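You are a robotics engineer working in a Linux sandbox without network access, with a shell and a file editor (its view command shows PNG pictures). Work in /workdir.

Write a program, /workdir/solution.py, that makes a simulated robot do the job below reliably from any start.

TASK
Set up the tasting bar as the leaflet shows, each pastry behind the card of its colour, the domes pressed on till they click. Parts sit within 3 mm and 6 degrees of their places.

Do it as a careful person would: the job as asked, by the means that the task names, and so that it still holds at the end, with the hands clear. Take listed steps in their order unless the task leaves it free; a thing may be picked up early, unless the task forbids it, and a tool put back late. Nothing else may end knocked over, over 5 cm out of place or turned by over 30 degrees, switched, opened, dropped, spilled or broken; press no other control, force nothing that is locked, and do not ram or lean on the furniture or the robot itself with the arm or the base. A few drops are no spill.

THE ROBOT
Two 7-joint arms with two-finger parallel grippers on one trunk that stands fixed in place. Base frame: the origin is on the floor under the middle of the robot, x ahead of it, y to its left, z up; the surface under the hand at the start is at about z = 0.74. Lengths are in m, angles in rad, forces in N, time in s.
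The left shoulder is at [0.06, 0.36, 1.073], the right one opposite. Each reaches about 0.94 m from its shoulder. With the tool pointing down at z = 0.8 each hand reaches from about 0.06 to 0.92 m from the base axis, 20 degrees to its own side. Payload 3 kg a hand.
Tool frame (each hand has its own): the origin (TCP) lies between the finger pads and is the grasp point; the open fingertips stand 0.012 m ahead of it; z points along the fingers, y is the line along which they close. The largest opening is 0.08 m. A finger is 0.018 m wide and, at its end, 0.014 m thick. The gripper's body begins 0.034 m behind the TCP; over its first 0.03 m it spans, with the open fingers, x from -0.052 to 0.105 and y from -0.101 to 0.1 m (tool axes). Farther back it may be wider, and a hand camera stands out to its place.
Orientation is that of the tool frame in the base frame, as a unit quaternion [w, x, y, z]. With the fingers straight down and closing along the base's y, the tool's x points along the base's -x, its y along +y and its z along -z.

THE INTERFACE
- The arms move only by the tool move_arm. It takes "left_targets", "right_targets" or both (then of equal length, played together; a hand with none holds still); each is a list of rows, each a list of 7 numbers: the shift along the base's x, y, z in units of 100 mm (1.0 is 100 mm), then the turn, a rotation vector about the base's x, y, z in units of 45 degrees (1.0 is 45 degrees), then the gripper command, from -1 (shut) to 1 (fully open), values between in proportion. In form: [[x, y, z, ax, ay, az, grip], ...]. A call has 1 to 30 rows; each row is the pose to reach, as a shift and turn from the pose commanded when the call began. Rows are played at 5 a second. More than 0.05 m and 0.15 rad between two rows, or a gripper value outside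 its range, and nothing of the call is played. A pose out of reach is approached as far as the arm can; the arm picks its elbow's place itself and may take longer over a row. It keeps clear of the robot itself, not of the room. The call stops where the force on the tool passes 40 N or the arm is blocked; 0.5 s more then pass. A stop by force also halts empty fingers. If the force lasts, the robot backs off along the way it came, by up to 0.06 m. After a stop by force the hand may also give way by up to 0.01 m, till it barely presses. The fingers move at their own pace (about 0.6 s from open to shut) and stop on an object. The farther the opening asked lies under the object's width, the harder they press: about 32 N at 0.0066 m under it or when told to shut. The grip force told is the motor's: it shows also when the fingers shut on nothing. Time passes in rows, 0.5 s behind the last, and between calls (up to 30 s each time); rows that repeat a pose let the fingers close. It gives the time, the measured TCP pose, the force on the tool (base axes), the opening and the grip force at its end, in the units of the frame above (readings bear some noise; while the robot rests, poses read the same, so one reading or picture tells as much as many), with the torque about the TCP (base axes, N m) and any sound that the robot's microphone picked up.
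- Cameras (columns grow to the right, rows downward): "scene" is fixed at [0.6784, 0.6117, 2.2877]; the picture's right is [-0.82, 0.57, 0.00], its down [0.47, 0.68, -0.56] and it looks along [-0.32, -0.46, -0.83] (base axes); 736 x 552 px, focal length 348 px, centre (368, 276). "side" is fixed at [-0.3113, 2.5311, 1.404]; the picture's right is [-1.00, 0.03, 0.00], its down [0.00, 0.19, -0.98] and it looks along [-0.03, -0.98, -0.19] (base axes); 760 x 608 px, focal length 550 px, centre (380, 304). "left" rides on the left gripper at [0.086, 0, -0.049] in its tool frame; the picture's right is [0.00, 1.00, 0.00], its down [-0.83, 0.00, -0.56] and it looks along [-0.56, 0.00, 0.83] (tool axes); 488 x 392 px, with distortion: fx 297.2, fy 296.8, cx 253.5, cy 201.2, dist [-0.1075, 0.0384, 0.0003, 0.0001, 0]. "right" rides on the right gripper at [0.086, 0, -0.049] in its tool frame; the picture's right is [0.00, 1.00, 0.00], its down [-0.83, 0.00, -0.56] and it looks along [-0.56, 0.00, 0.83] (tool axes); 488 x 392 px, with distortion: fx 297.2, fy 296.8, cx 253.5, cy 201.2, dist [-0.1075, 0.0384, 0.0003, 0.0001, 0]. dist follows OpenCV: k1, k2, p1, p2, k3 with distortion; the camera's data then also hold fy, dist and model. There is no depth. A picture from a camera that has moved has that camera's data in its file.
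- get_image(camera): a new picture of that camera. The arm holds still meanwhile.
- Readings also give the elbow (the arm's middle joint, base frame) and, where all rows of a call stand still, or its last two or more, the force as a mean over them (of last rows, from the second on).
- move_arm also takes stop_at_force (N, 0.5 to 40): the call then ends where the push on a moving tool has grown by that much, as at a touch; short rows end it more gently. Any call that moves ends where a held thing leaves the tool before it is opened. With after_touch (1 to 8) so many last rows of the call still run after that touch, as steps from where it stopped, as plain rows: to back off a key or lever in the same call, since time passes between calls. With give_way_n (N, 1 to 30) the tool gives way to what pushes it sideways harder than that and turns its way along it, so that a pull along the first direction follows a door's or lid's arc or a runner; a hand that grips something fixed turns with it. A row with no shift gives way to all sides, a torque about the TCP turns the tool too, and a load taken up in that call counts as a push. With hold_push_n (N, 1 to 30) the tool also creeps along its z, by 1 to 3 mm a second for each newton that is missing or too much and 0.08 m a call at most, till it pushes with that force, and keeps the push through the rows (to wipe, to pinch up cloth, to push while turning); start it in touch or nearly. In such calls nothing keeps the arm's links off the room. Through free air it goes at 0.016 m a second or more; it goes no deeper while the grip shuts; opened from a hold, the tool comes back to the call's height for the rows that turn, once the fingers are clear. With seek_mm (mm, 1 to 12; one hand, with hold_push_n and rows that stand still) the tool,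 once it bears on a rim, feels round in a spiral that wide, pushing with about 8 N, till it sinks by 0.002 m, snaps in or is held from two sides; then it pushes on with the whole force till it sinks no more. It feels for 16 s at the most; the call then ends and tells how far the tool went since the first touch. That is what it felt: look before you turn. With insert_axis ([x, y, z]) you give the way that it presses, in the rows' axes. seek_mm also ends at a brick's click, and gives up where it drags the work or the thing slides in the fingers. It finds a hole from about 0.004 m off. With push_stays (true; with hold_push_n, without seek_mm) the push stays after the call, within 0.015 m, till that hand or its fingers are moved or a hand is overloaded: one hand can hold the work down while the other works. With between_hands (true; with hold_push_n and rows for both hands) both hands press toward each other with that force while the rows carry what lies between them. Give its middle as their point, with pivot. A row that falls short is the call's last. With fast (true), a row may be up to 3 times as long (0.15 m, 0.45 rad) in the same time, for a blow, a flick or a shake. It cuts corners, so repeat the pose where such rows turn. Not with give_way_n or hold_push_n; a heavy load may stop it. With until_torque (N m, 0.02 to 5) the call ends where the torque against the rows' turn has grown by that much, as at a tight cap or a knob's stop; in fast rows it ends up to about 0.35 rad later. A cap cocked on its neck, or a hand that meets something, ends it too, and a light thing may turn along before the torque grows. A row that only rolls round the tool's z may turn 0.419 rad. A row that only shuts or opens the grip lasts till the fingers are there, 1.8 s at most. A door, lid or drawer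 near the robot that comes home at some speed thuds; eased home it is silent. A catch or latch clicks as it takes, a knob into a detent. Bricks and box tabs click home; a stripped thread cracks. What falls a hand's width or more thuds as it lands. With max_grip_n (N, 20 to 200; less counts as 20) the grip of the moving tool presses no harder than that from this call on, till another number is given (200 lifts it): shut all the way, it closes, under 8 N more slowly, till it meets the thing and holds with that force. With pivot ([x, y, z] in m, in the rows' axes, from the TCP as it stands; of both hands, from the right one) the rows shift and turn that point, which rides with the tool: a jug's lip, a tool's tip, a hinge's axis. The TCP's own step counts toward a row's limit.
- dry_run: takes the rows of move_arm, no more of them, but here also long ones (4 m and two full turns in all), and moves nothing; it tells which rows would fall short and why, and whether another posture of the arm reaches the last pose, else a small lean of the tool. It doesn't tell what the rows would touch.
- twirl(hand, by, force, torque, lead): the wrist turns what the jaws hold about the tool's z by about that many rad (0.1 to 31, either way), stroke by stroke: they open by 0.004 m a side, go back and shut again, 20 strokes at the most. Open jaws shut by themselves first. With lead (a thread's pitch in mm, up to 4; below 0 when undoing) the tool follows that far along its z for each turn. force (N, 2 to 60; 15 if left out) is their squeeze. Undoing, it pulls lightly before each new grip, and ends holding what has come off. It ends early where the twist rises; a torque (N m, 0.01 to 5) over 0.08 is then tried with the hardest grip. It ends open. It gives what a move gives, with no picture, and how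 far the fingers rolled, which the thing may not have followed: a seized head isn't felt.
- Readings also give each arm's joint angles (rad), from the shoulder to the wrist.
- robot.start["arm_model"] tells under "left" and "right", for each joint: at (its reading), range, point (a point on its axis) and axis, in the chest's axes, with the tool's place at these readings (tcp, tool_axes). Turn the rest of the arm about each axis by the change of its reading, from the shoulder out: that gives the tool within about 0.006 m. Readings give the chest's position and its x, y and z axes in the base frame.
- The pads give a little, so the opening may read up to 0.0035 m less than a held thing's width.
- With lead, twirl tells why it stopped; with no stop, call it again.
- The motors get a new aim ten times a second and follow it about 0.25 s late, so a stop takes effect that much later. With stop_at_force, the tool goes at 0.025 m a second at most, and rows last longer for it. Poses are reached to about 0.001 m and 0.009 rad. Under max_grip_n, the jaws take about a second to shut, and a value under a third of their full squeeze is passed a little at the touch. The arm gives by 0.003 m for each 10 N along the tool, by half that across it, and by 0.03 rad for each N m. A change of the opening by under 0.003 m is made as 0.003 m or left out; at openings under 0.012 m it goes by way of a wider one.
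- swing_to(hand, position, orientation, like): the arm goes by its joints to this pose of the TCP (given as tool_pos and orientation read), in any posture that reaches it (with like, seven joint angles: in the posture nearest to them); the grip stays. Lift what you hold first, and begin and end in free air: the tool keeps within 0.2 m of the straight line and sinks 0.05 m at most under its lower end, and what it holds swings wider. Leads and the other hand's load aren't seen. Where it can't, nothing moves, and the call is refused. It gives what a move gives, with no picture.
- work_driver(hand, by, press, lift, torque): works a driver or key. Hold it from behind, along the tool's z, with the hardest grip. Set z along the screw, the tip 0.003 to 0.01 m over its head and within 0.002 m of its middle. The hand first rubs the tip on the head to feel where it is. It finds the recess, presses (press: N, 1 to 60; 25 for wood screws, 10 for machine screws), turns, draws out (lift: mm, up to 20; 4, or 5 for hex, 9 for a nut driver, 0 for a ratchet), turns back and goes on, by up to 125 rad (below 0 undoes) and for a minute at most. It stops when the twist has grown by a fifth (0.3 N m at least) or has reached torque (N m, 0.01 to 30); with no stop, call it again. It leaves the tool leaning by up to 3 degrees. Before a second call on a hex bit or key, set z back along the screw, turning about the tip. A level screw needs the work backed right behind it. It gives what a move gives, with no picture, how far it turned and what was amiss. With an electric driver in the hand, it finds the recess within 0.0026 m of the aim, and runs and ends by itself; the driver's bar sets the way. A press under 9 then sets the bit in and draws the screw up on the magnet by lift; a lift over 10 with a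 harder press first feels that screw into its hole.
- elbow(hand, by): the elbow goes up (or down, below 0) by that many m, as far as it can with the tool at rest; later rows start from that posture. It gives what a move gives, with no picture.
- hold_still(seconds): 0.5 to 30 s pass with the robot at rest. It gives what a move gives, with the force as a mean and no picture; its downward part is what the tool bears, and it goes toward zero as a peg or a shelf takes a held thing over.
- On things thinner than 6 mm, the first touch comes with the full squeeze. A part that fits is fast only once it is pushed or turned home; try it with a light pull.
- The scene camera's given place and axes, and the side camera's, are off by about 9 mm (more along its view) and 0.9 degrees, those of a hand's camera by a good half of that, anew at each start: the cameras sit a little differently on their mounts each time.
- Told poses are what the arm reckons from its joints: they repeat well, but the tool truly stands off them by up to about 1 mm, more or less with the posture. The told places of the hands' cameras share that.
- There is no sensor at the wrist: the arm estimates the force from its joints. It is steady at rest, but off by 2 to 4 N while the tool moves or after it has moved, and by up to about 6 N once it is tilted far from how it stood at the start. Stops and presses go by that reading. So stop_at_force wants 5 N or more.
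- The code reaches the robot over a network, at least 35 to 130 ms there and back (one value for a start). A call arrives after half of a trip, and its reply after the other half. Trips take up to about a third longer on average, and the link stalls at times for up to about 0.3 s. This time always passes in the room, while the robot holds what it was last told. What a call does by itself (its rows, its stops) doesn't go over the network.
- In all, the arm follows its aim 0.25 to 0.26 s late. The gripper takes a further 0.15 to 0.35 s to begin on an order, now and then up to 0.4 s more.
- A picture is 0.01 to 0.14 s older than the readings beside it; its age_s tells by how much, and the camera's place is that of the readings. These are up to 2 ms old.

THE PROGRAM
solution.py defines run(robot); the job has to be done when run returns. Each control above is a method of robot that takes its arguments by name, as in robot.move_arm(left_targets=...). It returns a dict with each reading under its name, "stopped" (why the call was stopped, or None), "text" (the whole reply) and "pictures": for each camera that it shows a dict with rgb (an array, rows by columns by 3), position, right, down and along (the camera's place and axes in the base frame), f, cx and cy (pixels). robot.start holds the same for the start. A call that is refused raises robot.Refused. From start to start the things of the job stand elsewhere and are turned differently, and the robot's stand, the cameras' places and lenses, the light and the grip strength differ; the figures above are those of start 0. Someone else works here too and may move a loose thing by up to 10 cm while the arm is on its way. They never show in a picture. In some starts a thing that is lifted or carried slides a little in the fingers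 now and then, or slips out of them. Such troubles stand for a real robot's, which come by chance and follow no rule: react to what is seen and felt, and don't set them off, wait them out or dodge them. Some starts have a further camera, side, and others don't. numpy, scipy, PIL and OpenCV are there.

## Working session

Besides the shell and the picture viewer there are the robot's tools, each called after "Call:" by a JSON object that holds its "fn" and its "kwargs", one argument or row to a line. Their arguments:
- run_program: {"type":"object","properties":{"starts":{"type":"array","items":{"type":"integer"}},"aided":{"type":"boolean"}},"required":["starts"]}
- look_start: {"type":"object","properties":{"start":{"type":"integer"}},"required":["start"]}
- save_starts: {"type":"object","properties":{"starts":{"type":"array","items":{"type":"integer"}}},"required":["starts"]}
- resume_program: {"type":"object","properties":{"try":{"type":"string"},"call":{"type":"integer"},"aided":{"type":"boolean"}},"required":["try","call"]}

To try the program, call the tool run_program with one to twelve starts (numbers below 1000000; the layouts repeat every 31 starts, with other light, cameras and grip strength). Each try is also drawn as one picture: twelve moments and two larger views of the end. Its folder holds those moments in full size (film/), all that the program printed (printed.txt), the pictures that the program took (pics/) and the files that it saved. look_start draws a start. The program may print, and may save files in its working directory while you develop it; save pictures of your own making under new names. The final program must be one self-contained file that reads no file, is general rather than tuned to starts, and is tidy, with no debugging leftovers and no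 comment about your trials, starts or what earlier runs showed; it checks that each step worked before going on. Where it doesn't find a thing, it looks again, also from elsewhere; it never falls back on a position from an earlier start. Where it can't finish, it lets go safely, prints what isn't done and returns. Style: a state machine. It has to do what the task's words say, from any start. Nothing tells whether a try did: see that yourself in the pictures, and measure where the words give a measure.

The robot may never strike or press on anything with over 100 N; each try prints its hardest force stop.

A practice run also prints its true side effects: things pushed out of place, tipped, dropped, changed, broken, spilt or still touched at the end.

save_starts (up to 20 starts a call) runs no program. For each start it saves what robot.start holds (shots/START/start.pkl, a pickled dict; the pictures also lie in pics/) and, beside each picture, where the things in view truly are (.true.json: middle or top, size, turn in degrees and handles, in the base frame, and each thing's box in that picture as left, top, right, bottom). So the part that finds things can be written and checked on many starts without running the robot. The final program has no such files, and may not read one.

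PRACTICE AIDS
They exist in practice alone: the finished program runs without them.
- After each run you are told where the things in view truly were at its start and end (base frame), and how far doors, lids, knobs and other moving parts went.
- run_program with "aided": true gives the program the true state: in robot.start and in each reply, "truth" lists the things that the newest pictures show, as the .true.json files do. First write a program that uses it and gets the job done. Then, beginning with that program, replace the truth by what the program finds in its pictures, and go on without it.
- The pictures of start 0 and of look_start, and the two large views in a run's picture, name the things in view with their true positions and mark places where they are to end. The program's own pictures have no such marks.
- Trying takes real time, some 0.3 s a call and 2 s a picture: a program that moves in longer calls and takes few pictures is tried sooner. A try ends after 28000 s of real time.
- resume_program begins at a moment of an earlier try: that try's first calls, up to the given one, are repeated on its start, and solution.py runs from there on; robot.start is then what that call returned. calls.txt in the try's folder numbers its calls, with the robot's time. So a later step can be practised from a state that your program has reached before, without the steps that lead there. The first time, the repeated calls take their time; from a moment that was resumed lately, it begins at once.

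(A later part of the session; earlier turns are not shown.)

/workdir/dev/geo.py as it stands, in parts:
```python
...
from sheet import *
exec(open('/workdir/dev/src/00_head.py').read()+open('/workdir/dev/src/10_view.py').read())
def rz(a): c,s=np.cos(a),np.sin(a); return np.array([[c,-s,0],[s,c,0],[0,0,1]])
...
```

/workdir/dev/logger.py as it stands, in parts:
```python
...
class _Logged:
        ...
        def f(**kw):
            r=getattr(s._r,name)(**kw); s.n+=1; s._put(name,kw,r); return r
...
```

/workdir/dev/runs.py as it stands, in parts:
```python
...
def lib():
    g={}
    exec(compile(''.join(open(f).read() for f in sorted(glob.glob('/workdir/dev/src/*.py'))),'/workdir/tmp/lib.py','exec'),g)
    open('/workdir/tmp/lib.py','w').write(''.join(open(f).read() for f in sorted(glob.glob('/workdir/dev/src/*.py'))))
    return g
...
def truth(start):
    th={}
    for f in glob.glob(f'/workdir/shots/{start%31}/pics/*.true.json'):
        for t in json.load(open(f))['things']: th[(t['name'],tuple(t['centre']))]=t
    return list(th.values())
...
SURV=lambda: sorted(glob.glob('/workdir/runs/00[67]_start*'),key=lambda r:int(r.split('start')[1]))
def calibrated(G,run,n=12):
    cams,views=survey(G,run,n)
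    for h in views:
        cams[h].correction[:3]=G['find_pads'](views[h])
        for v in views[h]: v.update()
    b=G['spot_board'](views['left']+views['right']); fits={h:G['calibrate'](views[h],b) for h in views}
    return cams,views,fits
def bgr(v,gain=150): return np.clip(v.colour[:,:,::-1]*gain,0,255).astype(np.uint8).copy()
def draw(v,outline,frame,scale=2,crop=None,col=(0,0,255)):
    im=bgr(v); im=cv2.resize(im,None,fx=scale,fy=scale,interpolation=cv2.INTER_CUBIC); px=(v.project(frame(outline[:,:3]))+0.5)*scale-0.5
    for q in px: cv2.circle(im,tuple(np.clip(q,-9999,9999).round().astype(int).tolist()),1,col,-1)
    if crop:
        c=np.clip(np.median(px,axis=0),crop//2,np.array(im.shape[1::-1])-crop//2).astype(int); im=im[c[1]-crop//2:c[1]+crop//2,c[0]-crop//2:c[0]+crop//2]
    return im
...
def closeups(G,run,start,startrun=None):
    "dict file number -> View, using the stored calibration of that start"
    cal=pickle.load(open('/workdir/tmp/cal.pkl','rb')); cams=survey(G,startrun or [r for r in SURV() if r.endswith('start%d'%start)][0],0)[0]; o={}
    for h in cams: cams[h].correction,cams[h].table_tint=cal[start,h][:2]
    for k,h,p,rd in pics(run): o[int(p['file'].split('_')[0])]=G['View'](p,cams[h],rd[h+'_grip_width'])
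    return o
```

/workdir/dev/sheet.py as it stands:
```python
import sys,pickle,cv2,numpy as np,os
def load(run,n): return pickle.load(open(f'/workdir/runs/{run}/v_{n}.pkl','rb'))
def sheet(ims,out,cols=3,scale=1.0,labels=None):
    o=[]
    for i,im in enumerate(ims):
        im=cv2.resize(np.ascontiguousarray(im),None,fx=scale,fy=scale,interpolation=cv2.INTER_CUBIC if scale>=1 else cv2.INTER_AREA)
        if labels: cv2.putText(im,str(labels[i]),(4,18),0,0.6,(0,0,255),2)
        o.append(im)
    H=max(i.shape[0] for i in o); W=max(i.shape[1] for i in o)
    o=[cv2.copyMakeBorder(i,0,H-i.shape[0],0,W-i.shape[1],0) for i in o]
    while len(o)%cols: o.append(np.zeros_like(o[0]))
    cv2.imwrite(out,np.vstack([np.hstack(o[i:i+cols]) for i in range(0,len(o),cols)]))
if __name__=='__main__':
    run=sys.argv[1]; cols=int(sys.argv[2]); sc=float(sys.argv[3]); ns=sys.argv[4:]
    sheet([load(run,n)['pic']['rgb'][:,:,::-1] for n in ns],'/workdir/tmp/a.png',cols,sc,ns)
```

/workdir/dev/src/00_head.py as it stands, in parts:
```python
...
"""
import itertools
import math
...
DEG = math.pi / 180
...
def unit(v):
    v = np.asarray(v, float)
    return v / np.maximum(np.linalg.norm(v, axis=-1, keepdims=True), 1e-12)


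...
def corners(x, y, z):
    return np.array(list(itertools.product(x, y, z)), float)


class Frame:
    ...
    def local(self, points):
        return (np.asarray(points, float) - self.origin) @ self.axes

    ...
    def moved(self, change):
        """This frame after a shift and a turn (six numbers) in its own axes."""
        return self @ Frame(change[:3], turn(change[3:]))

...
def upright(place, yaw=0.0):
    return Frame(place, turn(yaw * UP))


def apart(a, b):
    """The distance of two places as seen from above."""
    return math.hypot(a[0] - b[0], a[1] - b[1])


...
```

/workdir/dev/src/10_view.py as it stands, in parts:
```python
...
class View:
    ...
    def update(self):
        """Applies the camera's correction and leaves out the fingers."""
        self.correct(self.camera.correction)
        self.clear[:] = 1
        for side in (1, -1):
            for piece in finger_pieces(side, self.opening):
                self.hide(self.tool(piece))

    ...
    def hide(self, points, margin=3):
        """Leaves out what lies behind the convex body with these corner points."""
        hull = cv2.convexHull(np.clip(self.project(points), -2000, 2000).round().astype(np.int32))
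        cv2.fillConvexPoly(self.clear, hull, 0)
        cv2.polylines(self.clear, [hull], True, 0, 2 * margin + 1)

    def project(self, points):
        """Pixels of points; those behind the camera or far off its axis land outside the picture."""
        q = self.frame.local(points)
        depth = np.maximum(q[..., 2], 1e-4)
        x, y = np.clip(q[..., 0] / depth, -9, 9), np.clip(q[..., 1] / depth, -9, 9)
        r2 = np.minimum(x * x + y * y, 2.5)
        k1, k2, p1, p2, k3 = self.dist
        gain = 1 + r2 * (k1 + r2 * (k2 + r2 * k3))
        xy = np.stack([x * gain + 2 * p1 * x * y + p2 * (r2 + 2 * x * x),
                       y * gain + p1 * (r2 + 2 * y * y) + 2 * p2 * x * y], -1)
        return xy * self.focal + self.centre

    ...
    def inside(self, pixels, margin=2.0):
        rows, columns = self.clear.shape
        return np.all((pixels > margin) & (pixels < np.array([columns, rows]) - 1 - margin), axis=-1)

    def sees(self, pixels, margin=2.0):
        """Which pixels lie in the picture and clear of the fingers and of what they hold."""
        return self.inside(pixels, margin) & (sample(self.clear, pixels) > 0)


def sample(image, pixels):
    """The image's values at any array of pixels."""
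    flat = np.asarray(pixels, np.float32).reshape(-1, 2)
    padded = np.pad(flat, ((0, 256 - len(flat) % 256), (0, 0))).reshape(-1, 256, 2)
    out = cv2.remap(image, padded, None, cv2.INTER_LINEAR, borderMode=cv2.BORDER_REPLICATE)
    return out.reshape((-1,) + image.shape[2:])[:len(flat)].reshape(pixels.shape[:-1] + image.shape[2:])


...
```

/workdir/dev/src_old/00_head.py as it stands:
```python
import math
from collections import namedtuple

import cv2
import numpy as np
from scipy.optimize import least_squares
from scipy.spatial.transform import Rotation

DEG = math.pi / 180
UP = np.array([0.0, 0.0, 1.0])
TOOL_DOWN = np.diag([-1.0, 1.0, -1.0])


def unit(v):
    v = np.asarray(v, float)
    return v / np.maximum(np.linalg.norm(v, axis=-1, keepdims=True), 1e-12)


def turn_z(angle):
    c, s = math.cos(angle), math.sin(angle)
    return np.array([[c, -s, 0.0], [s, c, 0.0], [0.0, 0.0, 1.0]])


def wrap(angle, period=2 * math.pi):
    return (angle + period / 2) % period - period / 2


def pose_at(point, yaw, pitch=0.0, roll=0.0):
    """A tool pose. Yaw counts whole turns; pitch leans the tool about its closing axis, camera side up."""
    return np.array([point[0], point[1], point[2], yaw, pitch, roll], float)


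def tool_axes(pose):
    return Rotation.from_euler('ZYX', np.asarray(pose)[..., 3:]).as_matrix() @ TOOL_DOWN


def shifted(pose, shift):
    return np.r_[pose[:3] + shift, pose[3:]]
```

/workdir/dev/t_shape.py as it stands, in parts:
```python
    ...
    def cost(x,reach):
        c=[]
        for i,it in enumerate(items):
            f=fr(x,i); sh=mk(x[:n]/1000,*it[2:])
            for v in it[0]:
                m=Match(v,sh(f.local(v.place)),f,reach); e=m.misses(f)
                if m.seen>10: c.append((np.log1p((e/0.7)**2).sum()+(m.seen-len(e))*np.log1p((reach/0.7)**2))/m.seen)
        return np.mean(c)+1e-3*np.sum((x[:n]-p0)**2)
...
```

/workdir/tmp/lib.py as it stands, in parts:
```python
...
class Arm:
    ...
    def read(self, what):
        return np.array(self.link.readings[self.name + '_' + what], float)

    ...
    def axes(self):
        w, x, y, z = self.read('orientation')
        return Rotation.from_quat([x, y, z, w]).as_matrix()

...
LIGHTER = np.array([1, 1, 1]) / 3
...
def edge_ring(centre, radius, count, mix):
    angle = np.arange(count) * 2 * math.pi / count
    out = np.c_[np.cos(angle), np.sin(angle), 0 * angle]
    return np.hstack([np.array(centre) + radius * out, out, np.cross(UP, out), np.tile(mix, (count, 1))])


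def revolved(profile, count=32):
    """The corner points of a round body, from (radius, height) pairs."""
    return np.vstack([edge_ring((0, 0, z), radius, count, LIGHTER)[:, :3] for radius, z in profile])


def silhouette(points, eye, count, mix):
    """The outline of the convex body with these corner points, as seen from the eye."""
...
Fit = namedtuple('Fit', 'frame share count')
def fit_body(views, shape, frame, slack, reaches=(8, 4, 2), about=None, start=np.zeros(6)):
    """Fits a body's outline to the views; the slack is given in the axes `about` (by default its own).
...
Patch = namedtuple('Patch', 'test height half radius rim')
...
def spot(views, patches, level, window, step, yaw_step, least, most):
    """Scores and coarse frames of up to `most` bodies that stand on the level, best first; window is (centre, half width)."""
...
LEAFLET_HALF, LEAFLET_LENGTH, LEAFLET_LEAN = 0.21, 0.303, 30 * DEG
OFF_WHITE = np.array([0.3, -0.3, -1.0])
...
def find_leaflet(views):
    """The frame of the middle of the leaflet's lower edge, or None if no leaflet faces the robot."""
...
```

View /workdir/tmp/a.png

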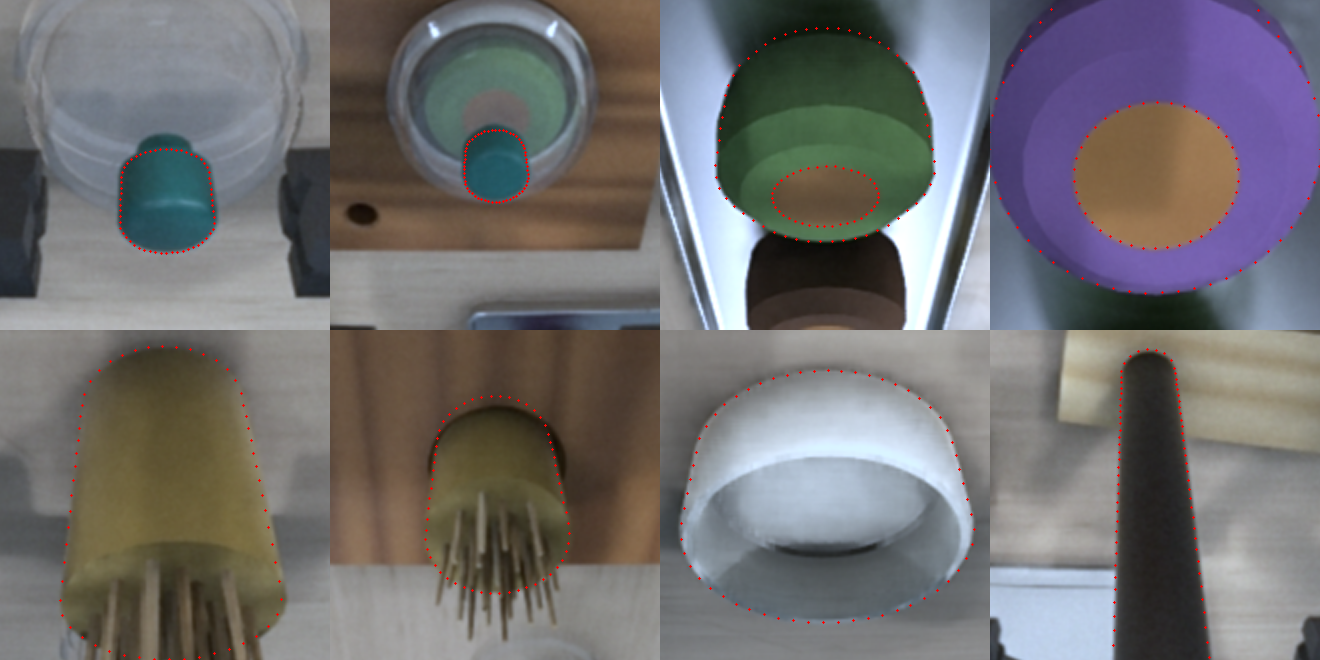

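```bash
cd /workdir
cat > dev/src/02_parts.py <<'E'


# ---------------------------------------------------------------- the table and the board

TABLE_Z = 0.74
WORK_X, WORK_Y = (0.22, 1.02), (-0.74, 0.78)

# The board's x runs from left to right as its front shows it, its y from the front to the back.
BOARD_HALF, BOARD_TOP = (0.2, 0.0725), 0.03
WELL_X, WELL_Y = (-0.145, -0.067, 0.011, 0.089), -0.0005
SLOT_Y = -0.0525
POT_WELL_X = 0.165
HOLE_X, HOLE_Y = (-0.1, 0.1), 0.0545
FLAVOURS = ('green', 'yellow', 'purple', 'brown')       # from left to right, as the leaflet shows them


class Solid(namedtuple('Solid', 'frame half radius low high')):
    """An upright box with rounded corners in its frame; without half widths it is a cylinder."""

    def distance(self, points):
        p = self.frame.local(points)
        x, y = np.abs(p[..., 0]) - self.half[0], np.abs(p[..., 1]) - self.half[1]
        side = np.hypot(np.maximum(x, 0), np.maximum(y, 0)) + np.minimum(np.maximum(x, y), 0) - self.radius
        end = np.maximum(self.low - p[..., 2], p[..., 2] - self.high)
        return np.hypot(np.maximum(side, 0), np.maximum(end, 0)) + np.minimum(np.maximum(side, end), 0)

    def hull(self):
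        """Corner points that span it."""
        angle = np.arange(12) * math.pi / 6
        ring = self.radius * np.c_[np.cos(angle), np.sin(angle), 0 * angle]
        box = corners({-self.half[0], self.half[0]}, {-self.half[1], self.half[1]}, (self.low, self.high))
        return self.frame((box[:, None] + ring).reshape(-1, 3))
E
cat > dev/src/25_looks.py <<'E'


# ---------------------------------------------------------------- the loose parts
# Tints are (log red/green, log green/blue, log lightness) against the table top.

PASTRY_TINTS = {'green': (-0.35, 0.35, -0.29), 'yellow': (0.05, 0.51, 0.0),
                'purple': (0.18, -0.58, -0.24), 'brown': (0.18, 0.07, -0.68)}
GLAZE_TINT = (0.22, 0.34, -0.27)
OFF_TEAL = np.array([1.0, -0.6, -0.4])
OFF_CARD = {'green': (1, -0.8, 0), 'yellow': (-0.3, -0.3, 1), 'purple': (0, 1, -0.8), 'brown': LIGHTER}
FLAVOUR_TESTS = {
    'green': lambda view: (view.red < -0.17) & (view.yellow > 0.15),
    'yellow': lambda view: (view.yellow > 0.42) & (np.abs(view.red - 0.04) < 0.12),
    'purple': lambda view: (view.yellow < -0.22) & (view.red > 0.0),
    'brown': lambda view: (view.red > 0.08) & (np.abs(view.yellow - 0.06) < 0.1) & (view.light < -0.45)}


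def tint_colour(tint):
    log = np.array([tint[0], 0.0, -tint[1]])
    return np.exp(log - log.mean() + tint[2])


def is_white(view):
    return (view.red < -0.035) & (view.yellow < -0.03) & (view.red > -0.2) & (view.light > -0.6)


def is_teal(view):
    return (view.red < -0.25) & (view.yellow < 0.08)


def is_black(view):
    return (view.light < -1.0) & (view.red < 0.1)


def is_brass(view):
    return (view.yellow > 0.25) & (view.red > -0.08) & (view.red < 0.15) & (view.light < -0.15)


def is_glaze(view):
    return (view.red > 0.13) & (view.yellow > 0.2) & (view.yellow < 0.5)


def is_wood(view):
    return (view.red > -0.05) & (view.yellow > -0.06) & (view.light > -1.0)


# A grip: the tool's yaw to the part (None: any), the part's width there, the opening to come with, the height of
# the fingertips over the part's underside, the grasp point's shift along the tool's x, and a cost.
Grip = namedtuple('Grip', 'yaw width opening tips shift cost', defaults=(0.0, 0.0))


class Part:
    """A loose part of the bar. Its frame stands in the middle of its underside."""
    name = ''
    half, radius, height = (0.0, 0.0), 0.0, 0.0
    stands_at = 0.0         # its underside over the table where it is laid out
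    seated_at = 0.0         # its underside over the table in its place on the board
    sunk = 0.0              # how deep it sits in that place
    yaw_step = 0.0          # of the search; 0 for round parts
    grips = ()
    grip_force = 200.0

    def __init__(self, flavour=None):
        self.flavour = flavour
        self.frame = None   # None while it isn't known where it is
        self.seat = None    # its frame on the board, once it is there

    def __str__(self):
        return f'{self.flavour} {self.name}' if self.flavour else self.name

    def solids(self, frame):
        return [Solid(frame, self.half, self.radius, 0.0, self.height)]

    def patches(self):
        raise NotImplementedError

    def outline(self, eye):
        raise NotImplementedError

    def held_outline(self, eye):
        return self.outline(eye)

    def sunk_outline(self, eye):
        """What shows of the outline where the part sits in a well, a slot or a holder."""
        outline = self.outline(eye)
        return outline[outline[:, 2] > self.sunk]


class Cup(Part):
    name, radius, height, seated_at, sunk = 'cup', 0.026, 0.02, 0.022, 0.008
    grips, grip_force = [Grip(None, 0.051, 0.068, 0.011)], 20.0
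    BODY = revolved([(0.0238, 0), (0.0258, 0.003), (0.0258, 0.02)])

    def patches(self):
        return [Patch(is_white, 0.02, (0, 0), 0.026, 0.01)]

    def outline(self, eye):
        if unit(eye)[2] > 0.93:
            return np.vstack([edge_ring((0, 0, 0.0197), 0.026, 48, OFF_WHITE), edge_ring((0, 0, 0.0197), 0.0233, 48, -OFF_WHITE)])
        return silhouette(self.BODY, eye, 80, OFF_WHITE)


class Pastry(Part):
    name, radius, height, stands_at, seated_at, sunk = 'pastry', 0.0195, 0.0244, 0.004, 0.027, 0.015
    grips, grip_force = [Grip(None, 0.034, 0.056, 0.011), Grip(None, 0.034, 0.046, 0.011, cost=1.0)], 20.0
    BODY = revolved([(0.0165, 0), (0.0191, 0.0042), (0.0191, 0.0202), (0.0143, 0.0244)])

    def patches(self):
        dough = FLAVOUR_TESTS[self.flavour]
        return [Patch(is_glaze, 0.024, (0, 0), 0.008, 0.008),
                Patch(lambda view: dough(view) | is_glaze(view), 0.022, (0, 0), 0.019, 0.008),
                Patch(lambda view: ~dough(view), 0.024, (0, 0), 0.009, 0.008)]

    def outline(self, eye, squeeze=1.0):
        dough = tint_colour(PASTRY_TINTS[self.flavour])
        glaze = edge_ring((0, 0, self.height), 0.009, 50, unit(dough - tint_colour(GLAZE_TINT)))
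        glaze[:, 1] *= squeeze
        return np.vstack([glaze, silhouette(self.BODY * [1, squeeze, 1], eye, 50, unit(dough.mean() - dough))])

    def held_outline(self, eye):
        return self.outline(eye, 0.87)


class Dome(Part):
    name, radius, height, seated_at, sunk = 'dome', 0.0295, 0.04, 0.038, 0.005
    grips = [Grip(None, 0.0145, 0.04, 0.029)]
    KNOB = revolved([(0.0074, 0.03), (0.0074, 0.039), (0.0065, 0.04)])

    def solids(self, frame):
        return [Solid(frame, self.half, self.radius, 0.0, 0.025), Solid(frame, self.half, 0.0075, 0.025, self.height)]

    def patches(self):
        return [Patch(is_teal, 0.035, (0, 0), 0.008, 0.008)]

    def outline(self, eye):
        knob = silhouette(self.KNOB, eye, 60, OFF_TEAL)
        return knob[(knob[:, 2] > 0.0301) | (knob[:, 3:5] @ unit(eye[:2]) < 0.3 * np.linalg.norm(knob[:, 3:5], axis=1))]


class Card(Part):
    name, half, height, stands_at, seated_at, sunk = 'card', (0.025, 0.0015), 0.036, 0.01, 0.018, 0.012
    yaw_step, grip_force = 10 * DEG, 20.0
    grips = [Grip(0.0, 0.0025, 0.022, 0.019), Grip(90 * DEG, 0.05, 0.064, 0.016, cost=3.0)]
    SHEET = corners((-0.025, 0.025), (-0.0015, 0.0015), (0, 0.036))

    def patches(self):
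        return [Patch(FLAVOUR_TESTS[self.flavour], z, (0.023, 0), 0.003, 0.012) for z in (0.02, 0.032)]

    def outline(self, eye):
        return silhouette(self.SHEET, eye, 100, np.array(OFF_CARD[self.flavour]))


class Pot(Part):
    name, radius, height, seated_at, sunk = 'toothpick pot', 0.017, 0.066, 0.016, 0.014
    grips = [Grip(None, 0.033, 0.056, 0.031)]
    BODY = revolved([(0.0153, 0), (0.0168, 0.002), (0.0168, 0.046)])

    def patches(self):
        return [Patch(is_brass, z, (0, 0), 0.016, 0.01) for z in (0.018, 0.034)]

    def outline(self, eye):
        return silhouette(self.BODY, eye, 80, np.array([0.0, -1.0, 1.0]))


class Rod(Part):
    name, radius, height, stands_at, seated_at, sunk = 'rod', 0.008, 0.131, 0.008, 0.014, 0.016
    grips = [Grip(None, 0.015, 0.04, 0.1)]
    SHAFT = revolved([(0.0077, 0.017), (0.0077, 0.1185)])

    def solids(self, frame):
        return [Solid(frame, self.half, 0.004, 0.0, self.height), Solid(frame, self.half, self.radius, 0.017, 0.119)]

    def patches(self):
        return [Patch(is_black, z, (0, 0), 0.007, 0.008) for z in (0.03, 0.065, 0.1)]

    def outline(self, eye):
        return silhouette(self.SHAFT, eye, 120, LIGHTER)


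class Sign(Part):
    name, half, height, seated_at, sunk, yaw_step = 'sign', (0.12, 0.009), 0.045, 0.133, 0.012, 4 * DEG
    grips = [Grip(0.0, 0.018, 0.046, 0.02)]
    BLOCK = corners((-0.12, 0.12), (-0.009, 0.009), (0, 0.045))

    def patches(self):
        return [Patch(is_teal, 0.04, (0.12, 0.009), 0, 0.015)]

    def outline(self, eye):
        return silhouette(self.BLOCK, eye, 240, OFF_TEAL)

    def sunk_outline(self, eye):
        return self.outline(eye)
E
cat > dev/src/30_scene.py <<'E'


# ---------------------------------------------------------------- where everything is

Holder = namedtuple('Holder', 'kind margin half_width height')
HOLDERS = (Holder(Pastry, 0.045, 0.036, 0.009), Holder(Card, 0.045, 0.016, 0.023), Holder(Rod, 0.022, 0.018, 0.025))


class Scene:
    """What is known about the things on the table."""

    def __init__(self):
        self.board = self.leaflet = None
        self.holders = {}
        self.parts = ([Sign(), Pot()] + [Cup() for _ in WELL_X] + [Pastry(flavour) for flavour in FLAVOURS]
                      + [Dome() for _ in WELL_X] + [Rod() for _ in HOLE_X] + [Card(flavour) for flavour in FLAVOURS])

    def move_board(self, frame):
        self.board = frame
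        for part in self.parts:
            if part.seat:
                part.frame = frame @ part.seat

    def furniture(self):
        """The board, the leaflet with its stand, and the tray, rack and stand that the parts are laid out in."""
        solids = list(self.holders.values())
        if self.board:
            solids.append(Solid(self.board, BOARD_HALF, 0.0, 0.0, BOARD_TOP))
        if self.leaflet:
            sheet = self.leaflet.moved((0, 0, 0.004, -LEAFLET_LEAN, 0, 0)).moved((0, 0.05, 0, 0, 0, 0))
            solids.append(Solid(sheet, (LEAFLET_HALF, 0.05), 0.002, 0.0, LEAFLET_LENGTH))
        return solids

    def solids(self, but=None):
        return self.furniture() + [solid for part in self.parts if part.frame and part is not but
                                   for solid in part.solids(part.frame)]

    def note_holders(self):
        """Infers each holder from the parts that stand in it."""
        for holder in HOLDERS:
            places = [part.frame.origin for part in self.parts if isinstance(part, holder.kind) and part.frame
                      and not part.seat and abs(part.frame.origin[2] - TABLE_Z - part.stands_at) < 0.002]
            old = self.holders.get(holder)
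            if len(places) > 1 and (old is None or old.distance(np.array(places)).max() > 0):
                a, b = max(itertools.combinations(places, 2), key=lambda pair: apart(*pair))
                frame = upright((*(a + b)[:2] / 2, TABLE_Z), math.atan2(b[1] - a[1], b[0] - a[0]))
                self.holders[holder] = Solid(frame, (apart(a, b) / 2 + holder.margin, holder.half_width), 0.0, 0.0, holder.height)

    def clear_of(self, view, part, frame):
        """The view without what is hidden by other parts that stand between the camera and this frame."""
        distance = np.linalg.norm(frame((0, 0, part.height)) - view.place)
        return view.without([solid for other in self.parts if other is not part and other.frame and not isinstance(other, Dome)
                             and np.linalg.norm(other.frame((0, 0, other.height)) - view.place) < distance - 0.01
                             for solid in other.solids(other.frame)])

    def measure(self, part, views, frame, reaches=(8, 4, 2)):
        """Fits a standing part near this frame to the nearest views that show it."""
        top = frame((0, 0, 0.6 * part.height))
        near = sorted((view for view in views if view.inside(view.project(top))), key=lambda view: np.linalg.norm(view.place - top))
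        near = [self.clear_of(view, part, frame) for view in near[:4]]
        if not near:
            return Fit(frame, 0.0, 0)
        shape = part.sunk_outline if frame.origin[2] > TABLE_Z + 0.006 else part.outline
        return fit_body(near, shape, frame, (0.01, 0.01, 0, 0, 0, part.yaw_step), reaches)

    def is_free(self, part, frame):
        """Whether this place lies clear of the other known parts and of the leaflet."""
        middle = frame((0, 0, part.height / 2))
        others = [solid for other in self.parts if other is not part and other.frame for solid in other.solids(other.frame)]
        if self.leaflet:
            others.append(Solid(self.leaflet.moved((0, 0.2, 0, 0, 0, 0)), (LEAFLET_HALF, 0.2), 0.0, 0.0, 1.0))
        return all(solid.distance(middle) > 0.6 * part.radius + 0.002 for solid in others)

    def candidates(self, part, views, level, window=None):
        """Where such parts may stand on this level: (merit, frame), best first."""
        found = []
        for score, frame in spot(views, part.patches(), level, window, 0.002, part.yaw_step, 0.15, 8):
            if self.is_free(part, frame) and on_wood(views, frame, part.radius + part.half[1]):
                fit = self.measure(part, views, frame)
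                if fit.count > 12:
                    found.append((fit.share * math.sqrt(score), facing_robot(fit.frame)))
        return sorted(found, key=lambda entry: -entry[0])

    def find_missing(self, views):
        """Looks for every part whose place isn't known, where such parts are laid out."""
        for _, group in itertools.groupby([part for part in self.parts if not part.frame], key=str):
            group = list(group)
            found = self.candidates(group[0], views, TABLE_Z + group[0].stands_at)
            for part, (merit, frame) in zip(group, found):
                if merit > LEAST_MERIT:
                    part.frame = frame
        self.note_holders()


LEAST_MERIT = 0.3


def facing_robot(frame):
    """The frame, or the one turned half round, so that its front (-y) looks toward the robot."""
    return frame if frame.axes[0, 1] >= 0 else frame.moved((0, 0, 0, 0, 0, math.pi))


def on_wood(views, frame, radius):
    """Whether the table, the board or a holder shows round this place, and not the floor beside the table."""
    ring = frame(edge_ring((0, 0, 0), radius + 0.045, 24, LIGHTER)[:, :3])
    votes = [sample(is_wood(view).astype(np.float32), pixels)[view.sees(pixels)]
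             for view in views for pixels in [view.project(ring)]]
    votes = np.concatenate(votes)
    return len(votes) > 0 and votes.mean() > 0.45
E
python3 - <<'E'
p='/workdir/dev/src/10_view.py'; s=open(p).read()
s=s.replace('''    def project(self, points):''','''    def without(self, solids):
        """A copy that also leaves out these solids."""
        view = copy.copy(self)
        view.clear = self.clear.copy()
        for solid in solids:
            points = solid.hull()
            points = points[self.frame.local(points)[:, 2] > 0.005]
            if len(points) > 2:
                view.hide(points, 1)
        return view

    def project(self, points):''')
open(p,'w').write(s)
p='/workdir/dev/src/00_head.py'; s=open(p).read(); s=s.replace('import itertools','import copy\nimport itertools'); open(p,'w').write(s)
E
cat > dev/t_find.py <<'E'
import sys,time; sys.path.insert(0,'/workdir/dev')
from runs import *
G=lib(); globals().update(G)
TN={'cup':'cup','pastry':'bak','card':'flav','toothpick pot':'pot','rod':'rod','sign':'tasting sign','dome':'dome'}
scenes={}
for run in SURV():
    s=int(run.split('start')[1])
    if sys.argv[1:] and str(s) not in sys.argv[1:]: continue
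    t0=time.time(); vs=list(closeups(G,run,s).values()); cal=pickle.load(open('/workdir/tmp/cal.pkl','rb'))
    sc=Scene(); sc.board=upright(*cal[s,'left'][2:]); sc.leaflet=find_leaflet(vs); o=[]
    for _,g in itertools.groupby(sc.parts,key=str):
        g=list(g); k=g[0]; n=len(g); f=sc.candidates(k,vs,.74+k.stands_at)
        for p,(m,fr) in zip(g,f): p.frame=fr
        T=[t for t in truth(s) if TN[k.name] in t['name'] and (k.flavour or '') in t['name']]
        e=[min(apart(p.origin,t['centre']) for t in T)*1000 if T else 0 for sh,p in f[:n]]
        o.append(f"{(k.flavour or '')[:1]}{k.name[:2]}{'' if len(e)==n else '!!'} {max(e,default=-1):.0f} {min([a for a,_ in f[:n]],default=0)*100:.0f}/{max([a for a,_ in f[n:]],default=0)*100:.0f}")
    print(s,*o,'%.0fs'%(time.time()-t0),sep='|')
    scenes[s]=dict(board=(sc.board.origin,sc.board.yaw),leaflet=(sc.leaflet.origin,sc.leaflet.yaw),parts=[p.frame and (p.frame.origin,p.frame.yaw) for p in sc.parts])
if not sys.argv[1:]: pickle.dump(scenes,open('/workdir/tmp/scenes.pkl','wb'))
E
python3 dev/t_find.py
```

```text
0|si 1 68/27|to 0 63/14|cu 1 62/20|gpa 1 60/0|ypa 1 62/0|ppa 1 55/0|bpa 1 76/0|do 0 73/0|ro 1 67/31|gca 2 56/0|yca 1 53/13|pca 1 60/12|bca 504 21/18|14s
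1|si 1 72/35|to 0 78/13|cu 1 53/20|gpa 1 54/0|ypa 0 50/0|ppa 1 53/0|bpa 0 61/8|do 0 76/22|ro 1 67/32|gca 1 56/13|yca 1 74/18|pca 1 56/11|bca 434 19/15|14s
2|si 1 61/24|to 0 51/16|cu 1 62/0|gpa 2 65/0|ypa 1 65/0|ppa 2 57/0|bpa 2 75/0|do 0 67/0|ro 1 68/60|gca 1 62/15|yca 1 62/16|pca 1 48/12|bca 1 51/32|14s
3|si 0 68/23|to 0 55/16|cu 1 52/12|gpa 0 75/0|ypa 1 63/0|ppa 1 66/0|bpa 0 79/7|do 0 70/0|ro 1 68/38|gca 1 63/17|yca 1 63/0|pca 1 58/0|bca 336 39/33|14s
4|si 0 57/20|to 0 61/16|cu 1 52/11|gpa 0 63/0|ypa 1 59/0|ppa 1 55/0|bpa 1 78/6|do 0 71/0|ro 0 70/30|gca 0 55/0|yca 0 56/13|pca 0 59/12|bca 341 27/22|14s
5|si 1 69/43|to 0 55/12|cu 1 44/19|gpa 0 68/0|ypa 0 53/0|ppa 0 60/0|bpa 1 73/7|do 0 80/0|ro 1 68/29|gca 1 61/12|yca 1 65/24|pca 1 61/13|bca 499 21/19|14s
6|si 1 77/46|to 0 77/17|cu 1 52/0|gpa 1 72/0|ypa 1 58/0|ppa 1 65/0|bpa 0 77/0|do 0 72/0|ro 1 71/32|gca 1 60/14|yca 2 54/19|pca 1 66/10|bca 1 52/36|14s
7|si 1 53/19|to 0 55/16|cu 1 67/19|gpa 0 66/0|ypa 0 49/0|ppa 0 61/0|bpa 1 71/0|do 0 78/0|ro 1 69/31|gca 0 59/0|yca 1 70/23|pca 1 56/15|bca 475 25/13|14s
8|si 0 64/29|to 0 59/17|cu 1 51/0|gpa 1 77/0|ypa 0 66/0|ppa 1 63/0|bpa 0 75/9|do 0 84/0|ro 1 68/32|gca 2 67/17|yca 2 59/10|pca 1 66/0|bca 7 32/27|14s
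9|si 2 47/20|to 0 88/15|cu 1 50/11|gpa 1 76/0|ypa 1 61/0|ppa 1 66/0|bpa 1 82/8|do 0 79/0|ro 1 64/32|gca 2 60/17|yca 2 57/9|pca 2 61/15|bca 2 57/44|14s
10|si 1 62/20|to 0 46/17|cu 1 49/12|gpa 1 65/0|ypa 1 54/0|ppa 0 62/0|bpa 1 74/0|do 0 68/0|ro 745 62/61|gca 1 53/16|yca 1 71/21|pca 1 59/0|bca 378 18/16|13s
11|si 1 54/21|to 0 69/18|cu 1 55/11|gpa 1 73/0|ypa 1 58/0|ppa 1 68/0|bpa 1 76/0|do 0 88/0|ro 1 70/32|gca 0 59/17|yca 1 47/22|pca 1 53/9|bca 450 26/24|13s
12|si 1 66/28|to 0 52/17|cu 1 63/15|gpa 1 67/0|ypa 1 60/0|ppa 0 52/0|bpa 1 80/0|do 0 81/0|ro 1 70/45|gca 0 53/14|yca 1 63/19|pca 1 59/0|bca 425 18/12|13s
13|si 0 76/39|to 0 52/18|cu 1 55/15|gpa 1 75/0|ypa 1 64/0|ppa 1 67/0|bpa 0 80/0|do 0 72/0|ro 1 71/0|gca 1 64/0|yca 3 49/26|pca 1 70/10|bca 792 33/21|13s
```

```bash
cd /workdir && cat > tmp/q.py <<'E'
import sys,time; sys.path.insert(0,'/workdir/dev')
from runs import *
G=lib(); globals().update(G); ims=[]
for s in (0,5,10,13):
    run=[r for r in SURV() if r.endswith('start%d'%s)][0]; V=list(closeups(G,run,s).values())
    t=[t for t in truth(s) if 'brown flav' in t['name']][0]; f=upright((*t['centre'][:2],.75),t['yaw']*DEG)
    vs=sorted([v for v in V if v.sees(v.project(f((0,0,.03))))],key=lambda v:np.linalg.norm(v.place-f.origin))[:3]
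    for v in vs:
        c=v.project(f((0,0,.025))).astype(int); c=np.clip(c,32,[456,360]); sl=np.s_[c[1]-24:c[1]+24,c[0]-32:c[0]+32]
        a=bgr(v)[sl]; m=np.dstack([FLAVOUR_TESTS['brown'](v)[sl]*255]*3).astype(np.uint8)
        ims.append(cv2.resize(np.hstack([a,m]),None,fx=3,fy=3,interpolation=cv2.INTER_NEAREST))
        P=v.project(f(corners(np.linspace(-.02,.02,9),[0],np.linspace(.016,.034,7))))
        print(s,[np.round(np.percentile(sample(x,P),[15,50,85]),2).tolist() for x in (v.red,v.yellow,v.light)])
    if s==10:
        sc=Scene(); sc.leaflet=find_leaflet(V)
        for m,fr in sc.candidates(Rod(),V,.748)[:4]: print(round(m,2),np.round(fr.origin,3))
sheet(ims,'tmp/a.png',3,1)
E
python3 tmp/q.py
```

```text
0 [[0.01, 0.07, 0.22], [0.02, 0.07, 0.23], [-1.05, -0.56, -0.2]]
0 [[0.01, 0.06, 0.13], [0.01, 0.06, 0.13], [-0.61, -0.35, -0.12]]
0 [[0.01, 0.07, 0.14], [0.01, 0.06, 0.16], [-0.77, -0.46, -0.17]]
5 [[0.02, 0.08, 0.19], [0.01, 0.07, 0.16], [-0.91, -0.61, -0.27]]
5 [[0.02, 0.09, 0.16], [0.0, 0.07, 0.15], [-0.76, -0.53, -0.23]]
5 [[0.03, 0.1, 0.14], [0.03, 0.08, 0.14], [-0.82, -0.6, -0.42]]
10 [[0.01, 0.07, 0.14], [0.03, 0.06, 0.15], [-0.79, -0.56, -0.36]]
10 [[0.03, 0.09, 0.13], [0.03, 0.07, 0.12], [-0.87, -0.66, -0.46]]
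10 [[0.03, 0.07, 0.1], [0.03, 0.06, 0.09], [-0.66, -0.56, -0.46]]
0.62 [ 0.386 -0.647  0.748]
0.62 [0.78  0.056 0.748]
0.61 [ 0.78  -0.014  0.748]
0.59 [0.389 0.648 0.748]
13 [[0.03, 0.1, 0.19], [0.01, 0.07, 0.16], [-0.97, -0.69, -0.34]]
13 [[0.02, 0.1, 0.24], [0.02, 0.09, 0.25], [-1.16, -0.76, -0.35]]
13 [[0.02, 0.08, 0.17], [0.01, 0.07, 0.17], [-0.77, -0.49, -0.19]]
```

View /workdir/tmp/a.png

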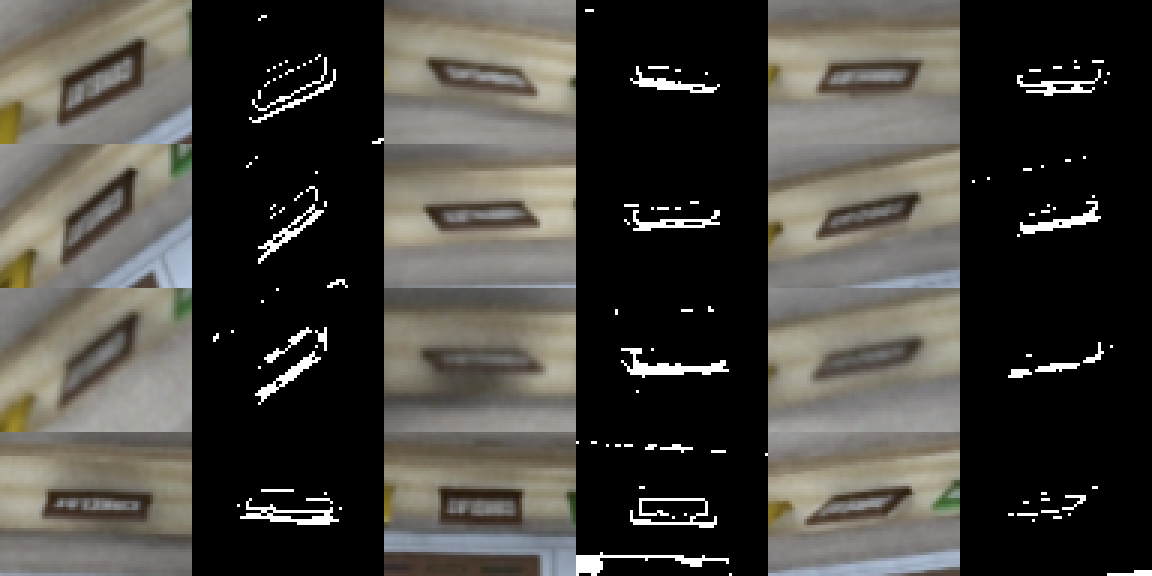

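```bash
cd /workdir && python3 - <<'E'
p='dev/src/25_looks.py'; s=open(p).read()
s=s.replace('''def is_wood(view):''','''def is_dark_spot(view):
    return (view.light < cv2.blur(view.light, (31, 31)) - 0.15) & (view.red > 0.0) & (np.abs(view.yellow - 0.12) < 0.18)


def is_wood(view):''')
s=s.replace('''        return [Patch(FLAVOUR_TESTS[self.flavour], z, (0.023, 0), 0.003, 0.012) for z in (0.02, 0.032)]''','''        test = is_dark_spot if self.flavour == 'brown' else FLAVOUR_TESTS[self.flavour]
        return [Patch(test, 0.032, (0.023, 0), 0.003, 0.012)]''')
open(p,'w').write(s)
p='dev/src/30_scene.py'; s=open(p).read()
s=s.replace('''lies clear of the other known parts and of the leaflet."""''','''lies clear of the other known parts, the board and the leaflet."""''')
s=s.replace('''        if self.leaflet:
            others.append''','''        if self.board and frame.origin[2] < TABLE_Z + 0.012:
            others.append(Solid(self.board, BOARD_HALF, 0.0, 0.0, 1.0))
        if self.leaflet:
            others.append''')
s=s.replace('''            if self.is_free(part, frame) and on_wood(views, frame, part.radius + part.half[1]):
                fit = self.measure(part, views, frame)
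                if fit.count > 12:
                    found.append((fit.share * math.sqrt(score), facing_robot(fit.frame)))''','''            if self.is_free(part, frame):
                fit = self.measure(part, views, frame)
                if fit.count > 12:
                    found.append((fit.share * math.sqrt(score) * on_table(views, frame), facing_robot(fit.frame)))''')
a=s.index('def on_wood')
s=s[:a]+'''def on_table(views, frame):
    """From 0 to 1: how surely this place is seen from several sides with wood, not the floor, round it."""
    ring = frame(edge_ring((0, 0, 0), 0.06, 24, LIGHTER)[:, :3])
    votes = [sample(is_wood(view).astype(np.float32), pixels)[view.sees(pixels)]
             for view in views for pixels in [view.project(ring)]]
    sides = sum(len(vote) > 12 for vote in votes)
    return min(1.0, np.concatenate(votes).mean() / 0.65) * (1.0 if sides > 1 else 0.8) if sides else 0.0
'''
open(p,'w').write(s)
E
python3 dev/t_find.py
```

```text
0|si 1 68/27|to 0 63/14|cu 1 62/11|gpa 1 54/0|ypa 1 62/0|ppa 1 55/0|bpa 1 76/0|do 0 73/0|ro 1 67/24|gca 2 87/22|yca 1 64/26|pca 1 86/20|bca 1 83/0|11s
1|si 1 72/35|to 0 78/13|cu 1 53/11|gpa 1 43/0|ypa 0 50/0|ppa 1 53/0|bpa 0 58/0|do 0 76/18|ro 1 67/25|gca 1 86/17|yca 1 79/24|pca 1 86/19|bca 0 68/44|11s
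2|si 1 61/24|to 0 51/16|cu 1 62/4|gpa 2 60/0|ypa 1 65/0|ppa 2 57/0|bpa 2 75/0|do 0 67/0|ro 1 68/38|gca 1 87/19|yca 1 64/17|pca 1 74/22|bca 1 80/0|12s
3|si 0 68/23|to 0 55/16|cu 1 52/7|gpa 0 74/0|ypa 1 63/0|ppa 1 66/0|bpa 0 79/0|do 0 70/0|ro 1 68/25|gca 1 89/22|yca 1 65/14|pca 1 87/23|bca 1 81/36|11s
4|si 0 57/20|to 0 61/16|cu 1 52/6|gpa 0 58/0|ypa 1 59/0|ppa 1 55/0|bpa 1 75/0|do 0 71/0|ro 0 70/24|gca 0 89/16|yca 0 68/21|pca 0 89/18|bca 0 68/31|11s
5|si 1 69/34|to 0 55/12|cu 1 44/11|gpa 0 58/0|ypa 0 53/0|ppa 0 60/0|bpa 1 69/0|do 0 80/6|ro 1 68/23|gca 1 84/23|yca 1 71/30|pca 1 87/20|bca 1 81/35|11s
6|si 1 77/46|to 0 77/17|cu 1 52/0|gpa 1 69/0|ypa 1 58/0|ppa 1 65/0|bpa 0 77/0|do 0 72/0|ro 1 71/30|gca 1 88/17|yca 2 64/26|pca 1 89/20|bca 1 80/35|12s
7|si 1 51/19|to 0 55/14|cu 1 67/11|gpa 0 60/0|ypa 0 49/0|ppa 0 61/0|bpa 1 71/0|do 0 78/0|ro 1 69/24|gca 0 88/18|yca 1 74/23|pca 0 88/19|bca 1 82/0|12s
8|si 0 64/29|to 0 59/17|cu 1 51/2|gpa 1 75/0|ypa 0 66/0|ppa 1 63/0|bpa 0 75/0|do 0 84/11|ro 1 68/21|gca 2 85/22|yca 2 66/17|pca 1 86/22|bca 1 72/39|12s
9|si 2 47/20|to 0 88/15|cu 1 50/6|gpa 1 76/0|ypa 1 61/0|ppa 1 66/0|bpa 1 82/0|do 0 79/0|ro 1 64/22|gca 2 89/22|yca 2 63/14|pca 2 87/21|bca 2 80/36|10s
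10|si 1 62/20|to 0 46/16|cu 1 49/7|gpa 1 60/0|ypa 1 54/0|ppa 0 62/0|bpa 1 74/0|do 0 68/0|ro 1 61/39|gca 1 65/16|yca 1 74/25|pca 1 78/18|bca 1 79/0|10s
11|si 1 54/21|to 0 69/18|cu 1 55/6|gpa 1 69/0|ypa 1 58/0|ppa 1 68/0|bpa 1 74/0|do 0 88/0|ro 1 70/23|gca 0 88/20|yca 1 52/24|pca 1 74/24|bca 1 79/35|10s
12|si 1 66/28|to 0 52/15|cu 1 63/8|gpa 1 63/0|ypa 1 60/0|ppa 0 52/0|bpa 1 80/0|do 0 81/0|ro 1 70/29|gca 0 88/11|yca 1 77/19|pca 1 87/0|bca 1 84/30|10s
13|si 0 76/31|to 0 52/18|cu 1 55/15|gpa 1 74/0|ypa 1 64/0|ppa 1 67/0|bpa 0 80/0|do 0 69/0|ro 1 71/9|gca 1 88/18|yca 3 54/19|pca 1 84/23|bca 5 46/35|10s
```

```bash
cd /workdir && grep -h -i -m6 -B1 -A3 "short" runs/00[1-5]*/printed.txt | cut -c1-420 | head -24; python3 - <<'E'
import pickle,numpy as np
s=pickle.load(open('/workdir/shots/0/start.pkl','rb')); print({k:(np.round(v,3).tolist() if k in('range',) else type(v)) for k,v in s['arm_model']['left'].items()})
print([pickle.load(open(f'/workdir/shots/{i}/start.pkl','rb'))['chest position'] for i in (1,5,9,17)])
E
```

```text
dict_keys(['stopped', 'text', 'taken', 'truth', 'pictures']) taken
{'stopped': None, 'text': 'right hand would fall short: row 1 (row 1: the arm is stretched; short by 0.214 m and 0.0 rad; no clear posture reaches the last pose from here)', 'right hand would fall short': 'row 1 (row 1: the arm is stretched; short by 0.214 m and 0.0 rad; no clear posture reaches the last pose from here)', 'truth': [{'name': 'tasting board', 'centre': [0.648, 0.052, 0.755], 'size': [0.4, 0.145, 0.03],
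{'at': <class 'list'>, 'range': [[-2.862, 2.862], [-1.728, 1.728], [-2.862, 2.862], [0.105, 3.037], [-2.862, 2.862], [-0.576, 3.124], [-3.648, 2.077]], 'point': <class 'list'>, 'axis': <class 'list'>, 'slides': <class 'list'>, 'tcp': <class 'list'>, 'tool_axes': <class 'list'>}
[[0.0002, 0.0, 1.0729], [-0.0, 0.0002, 1.0729], [-0.0001, 0.0, 1.073], [-0.0001, 0.0, 1.0731]]
```

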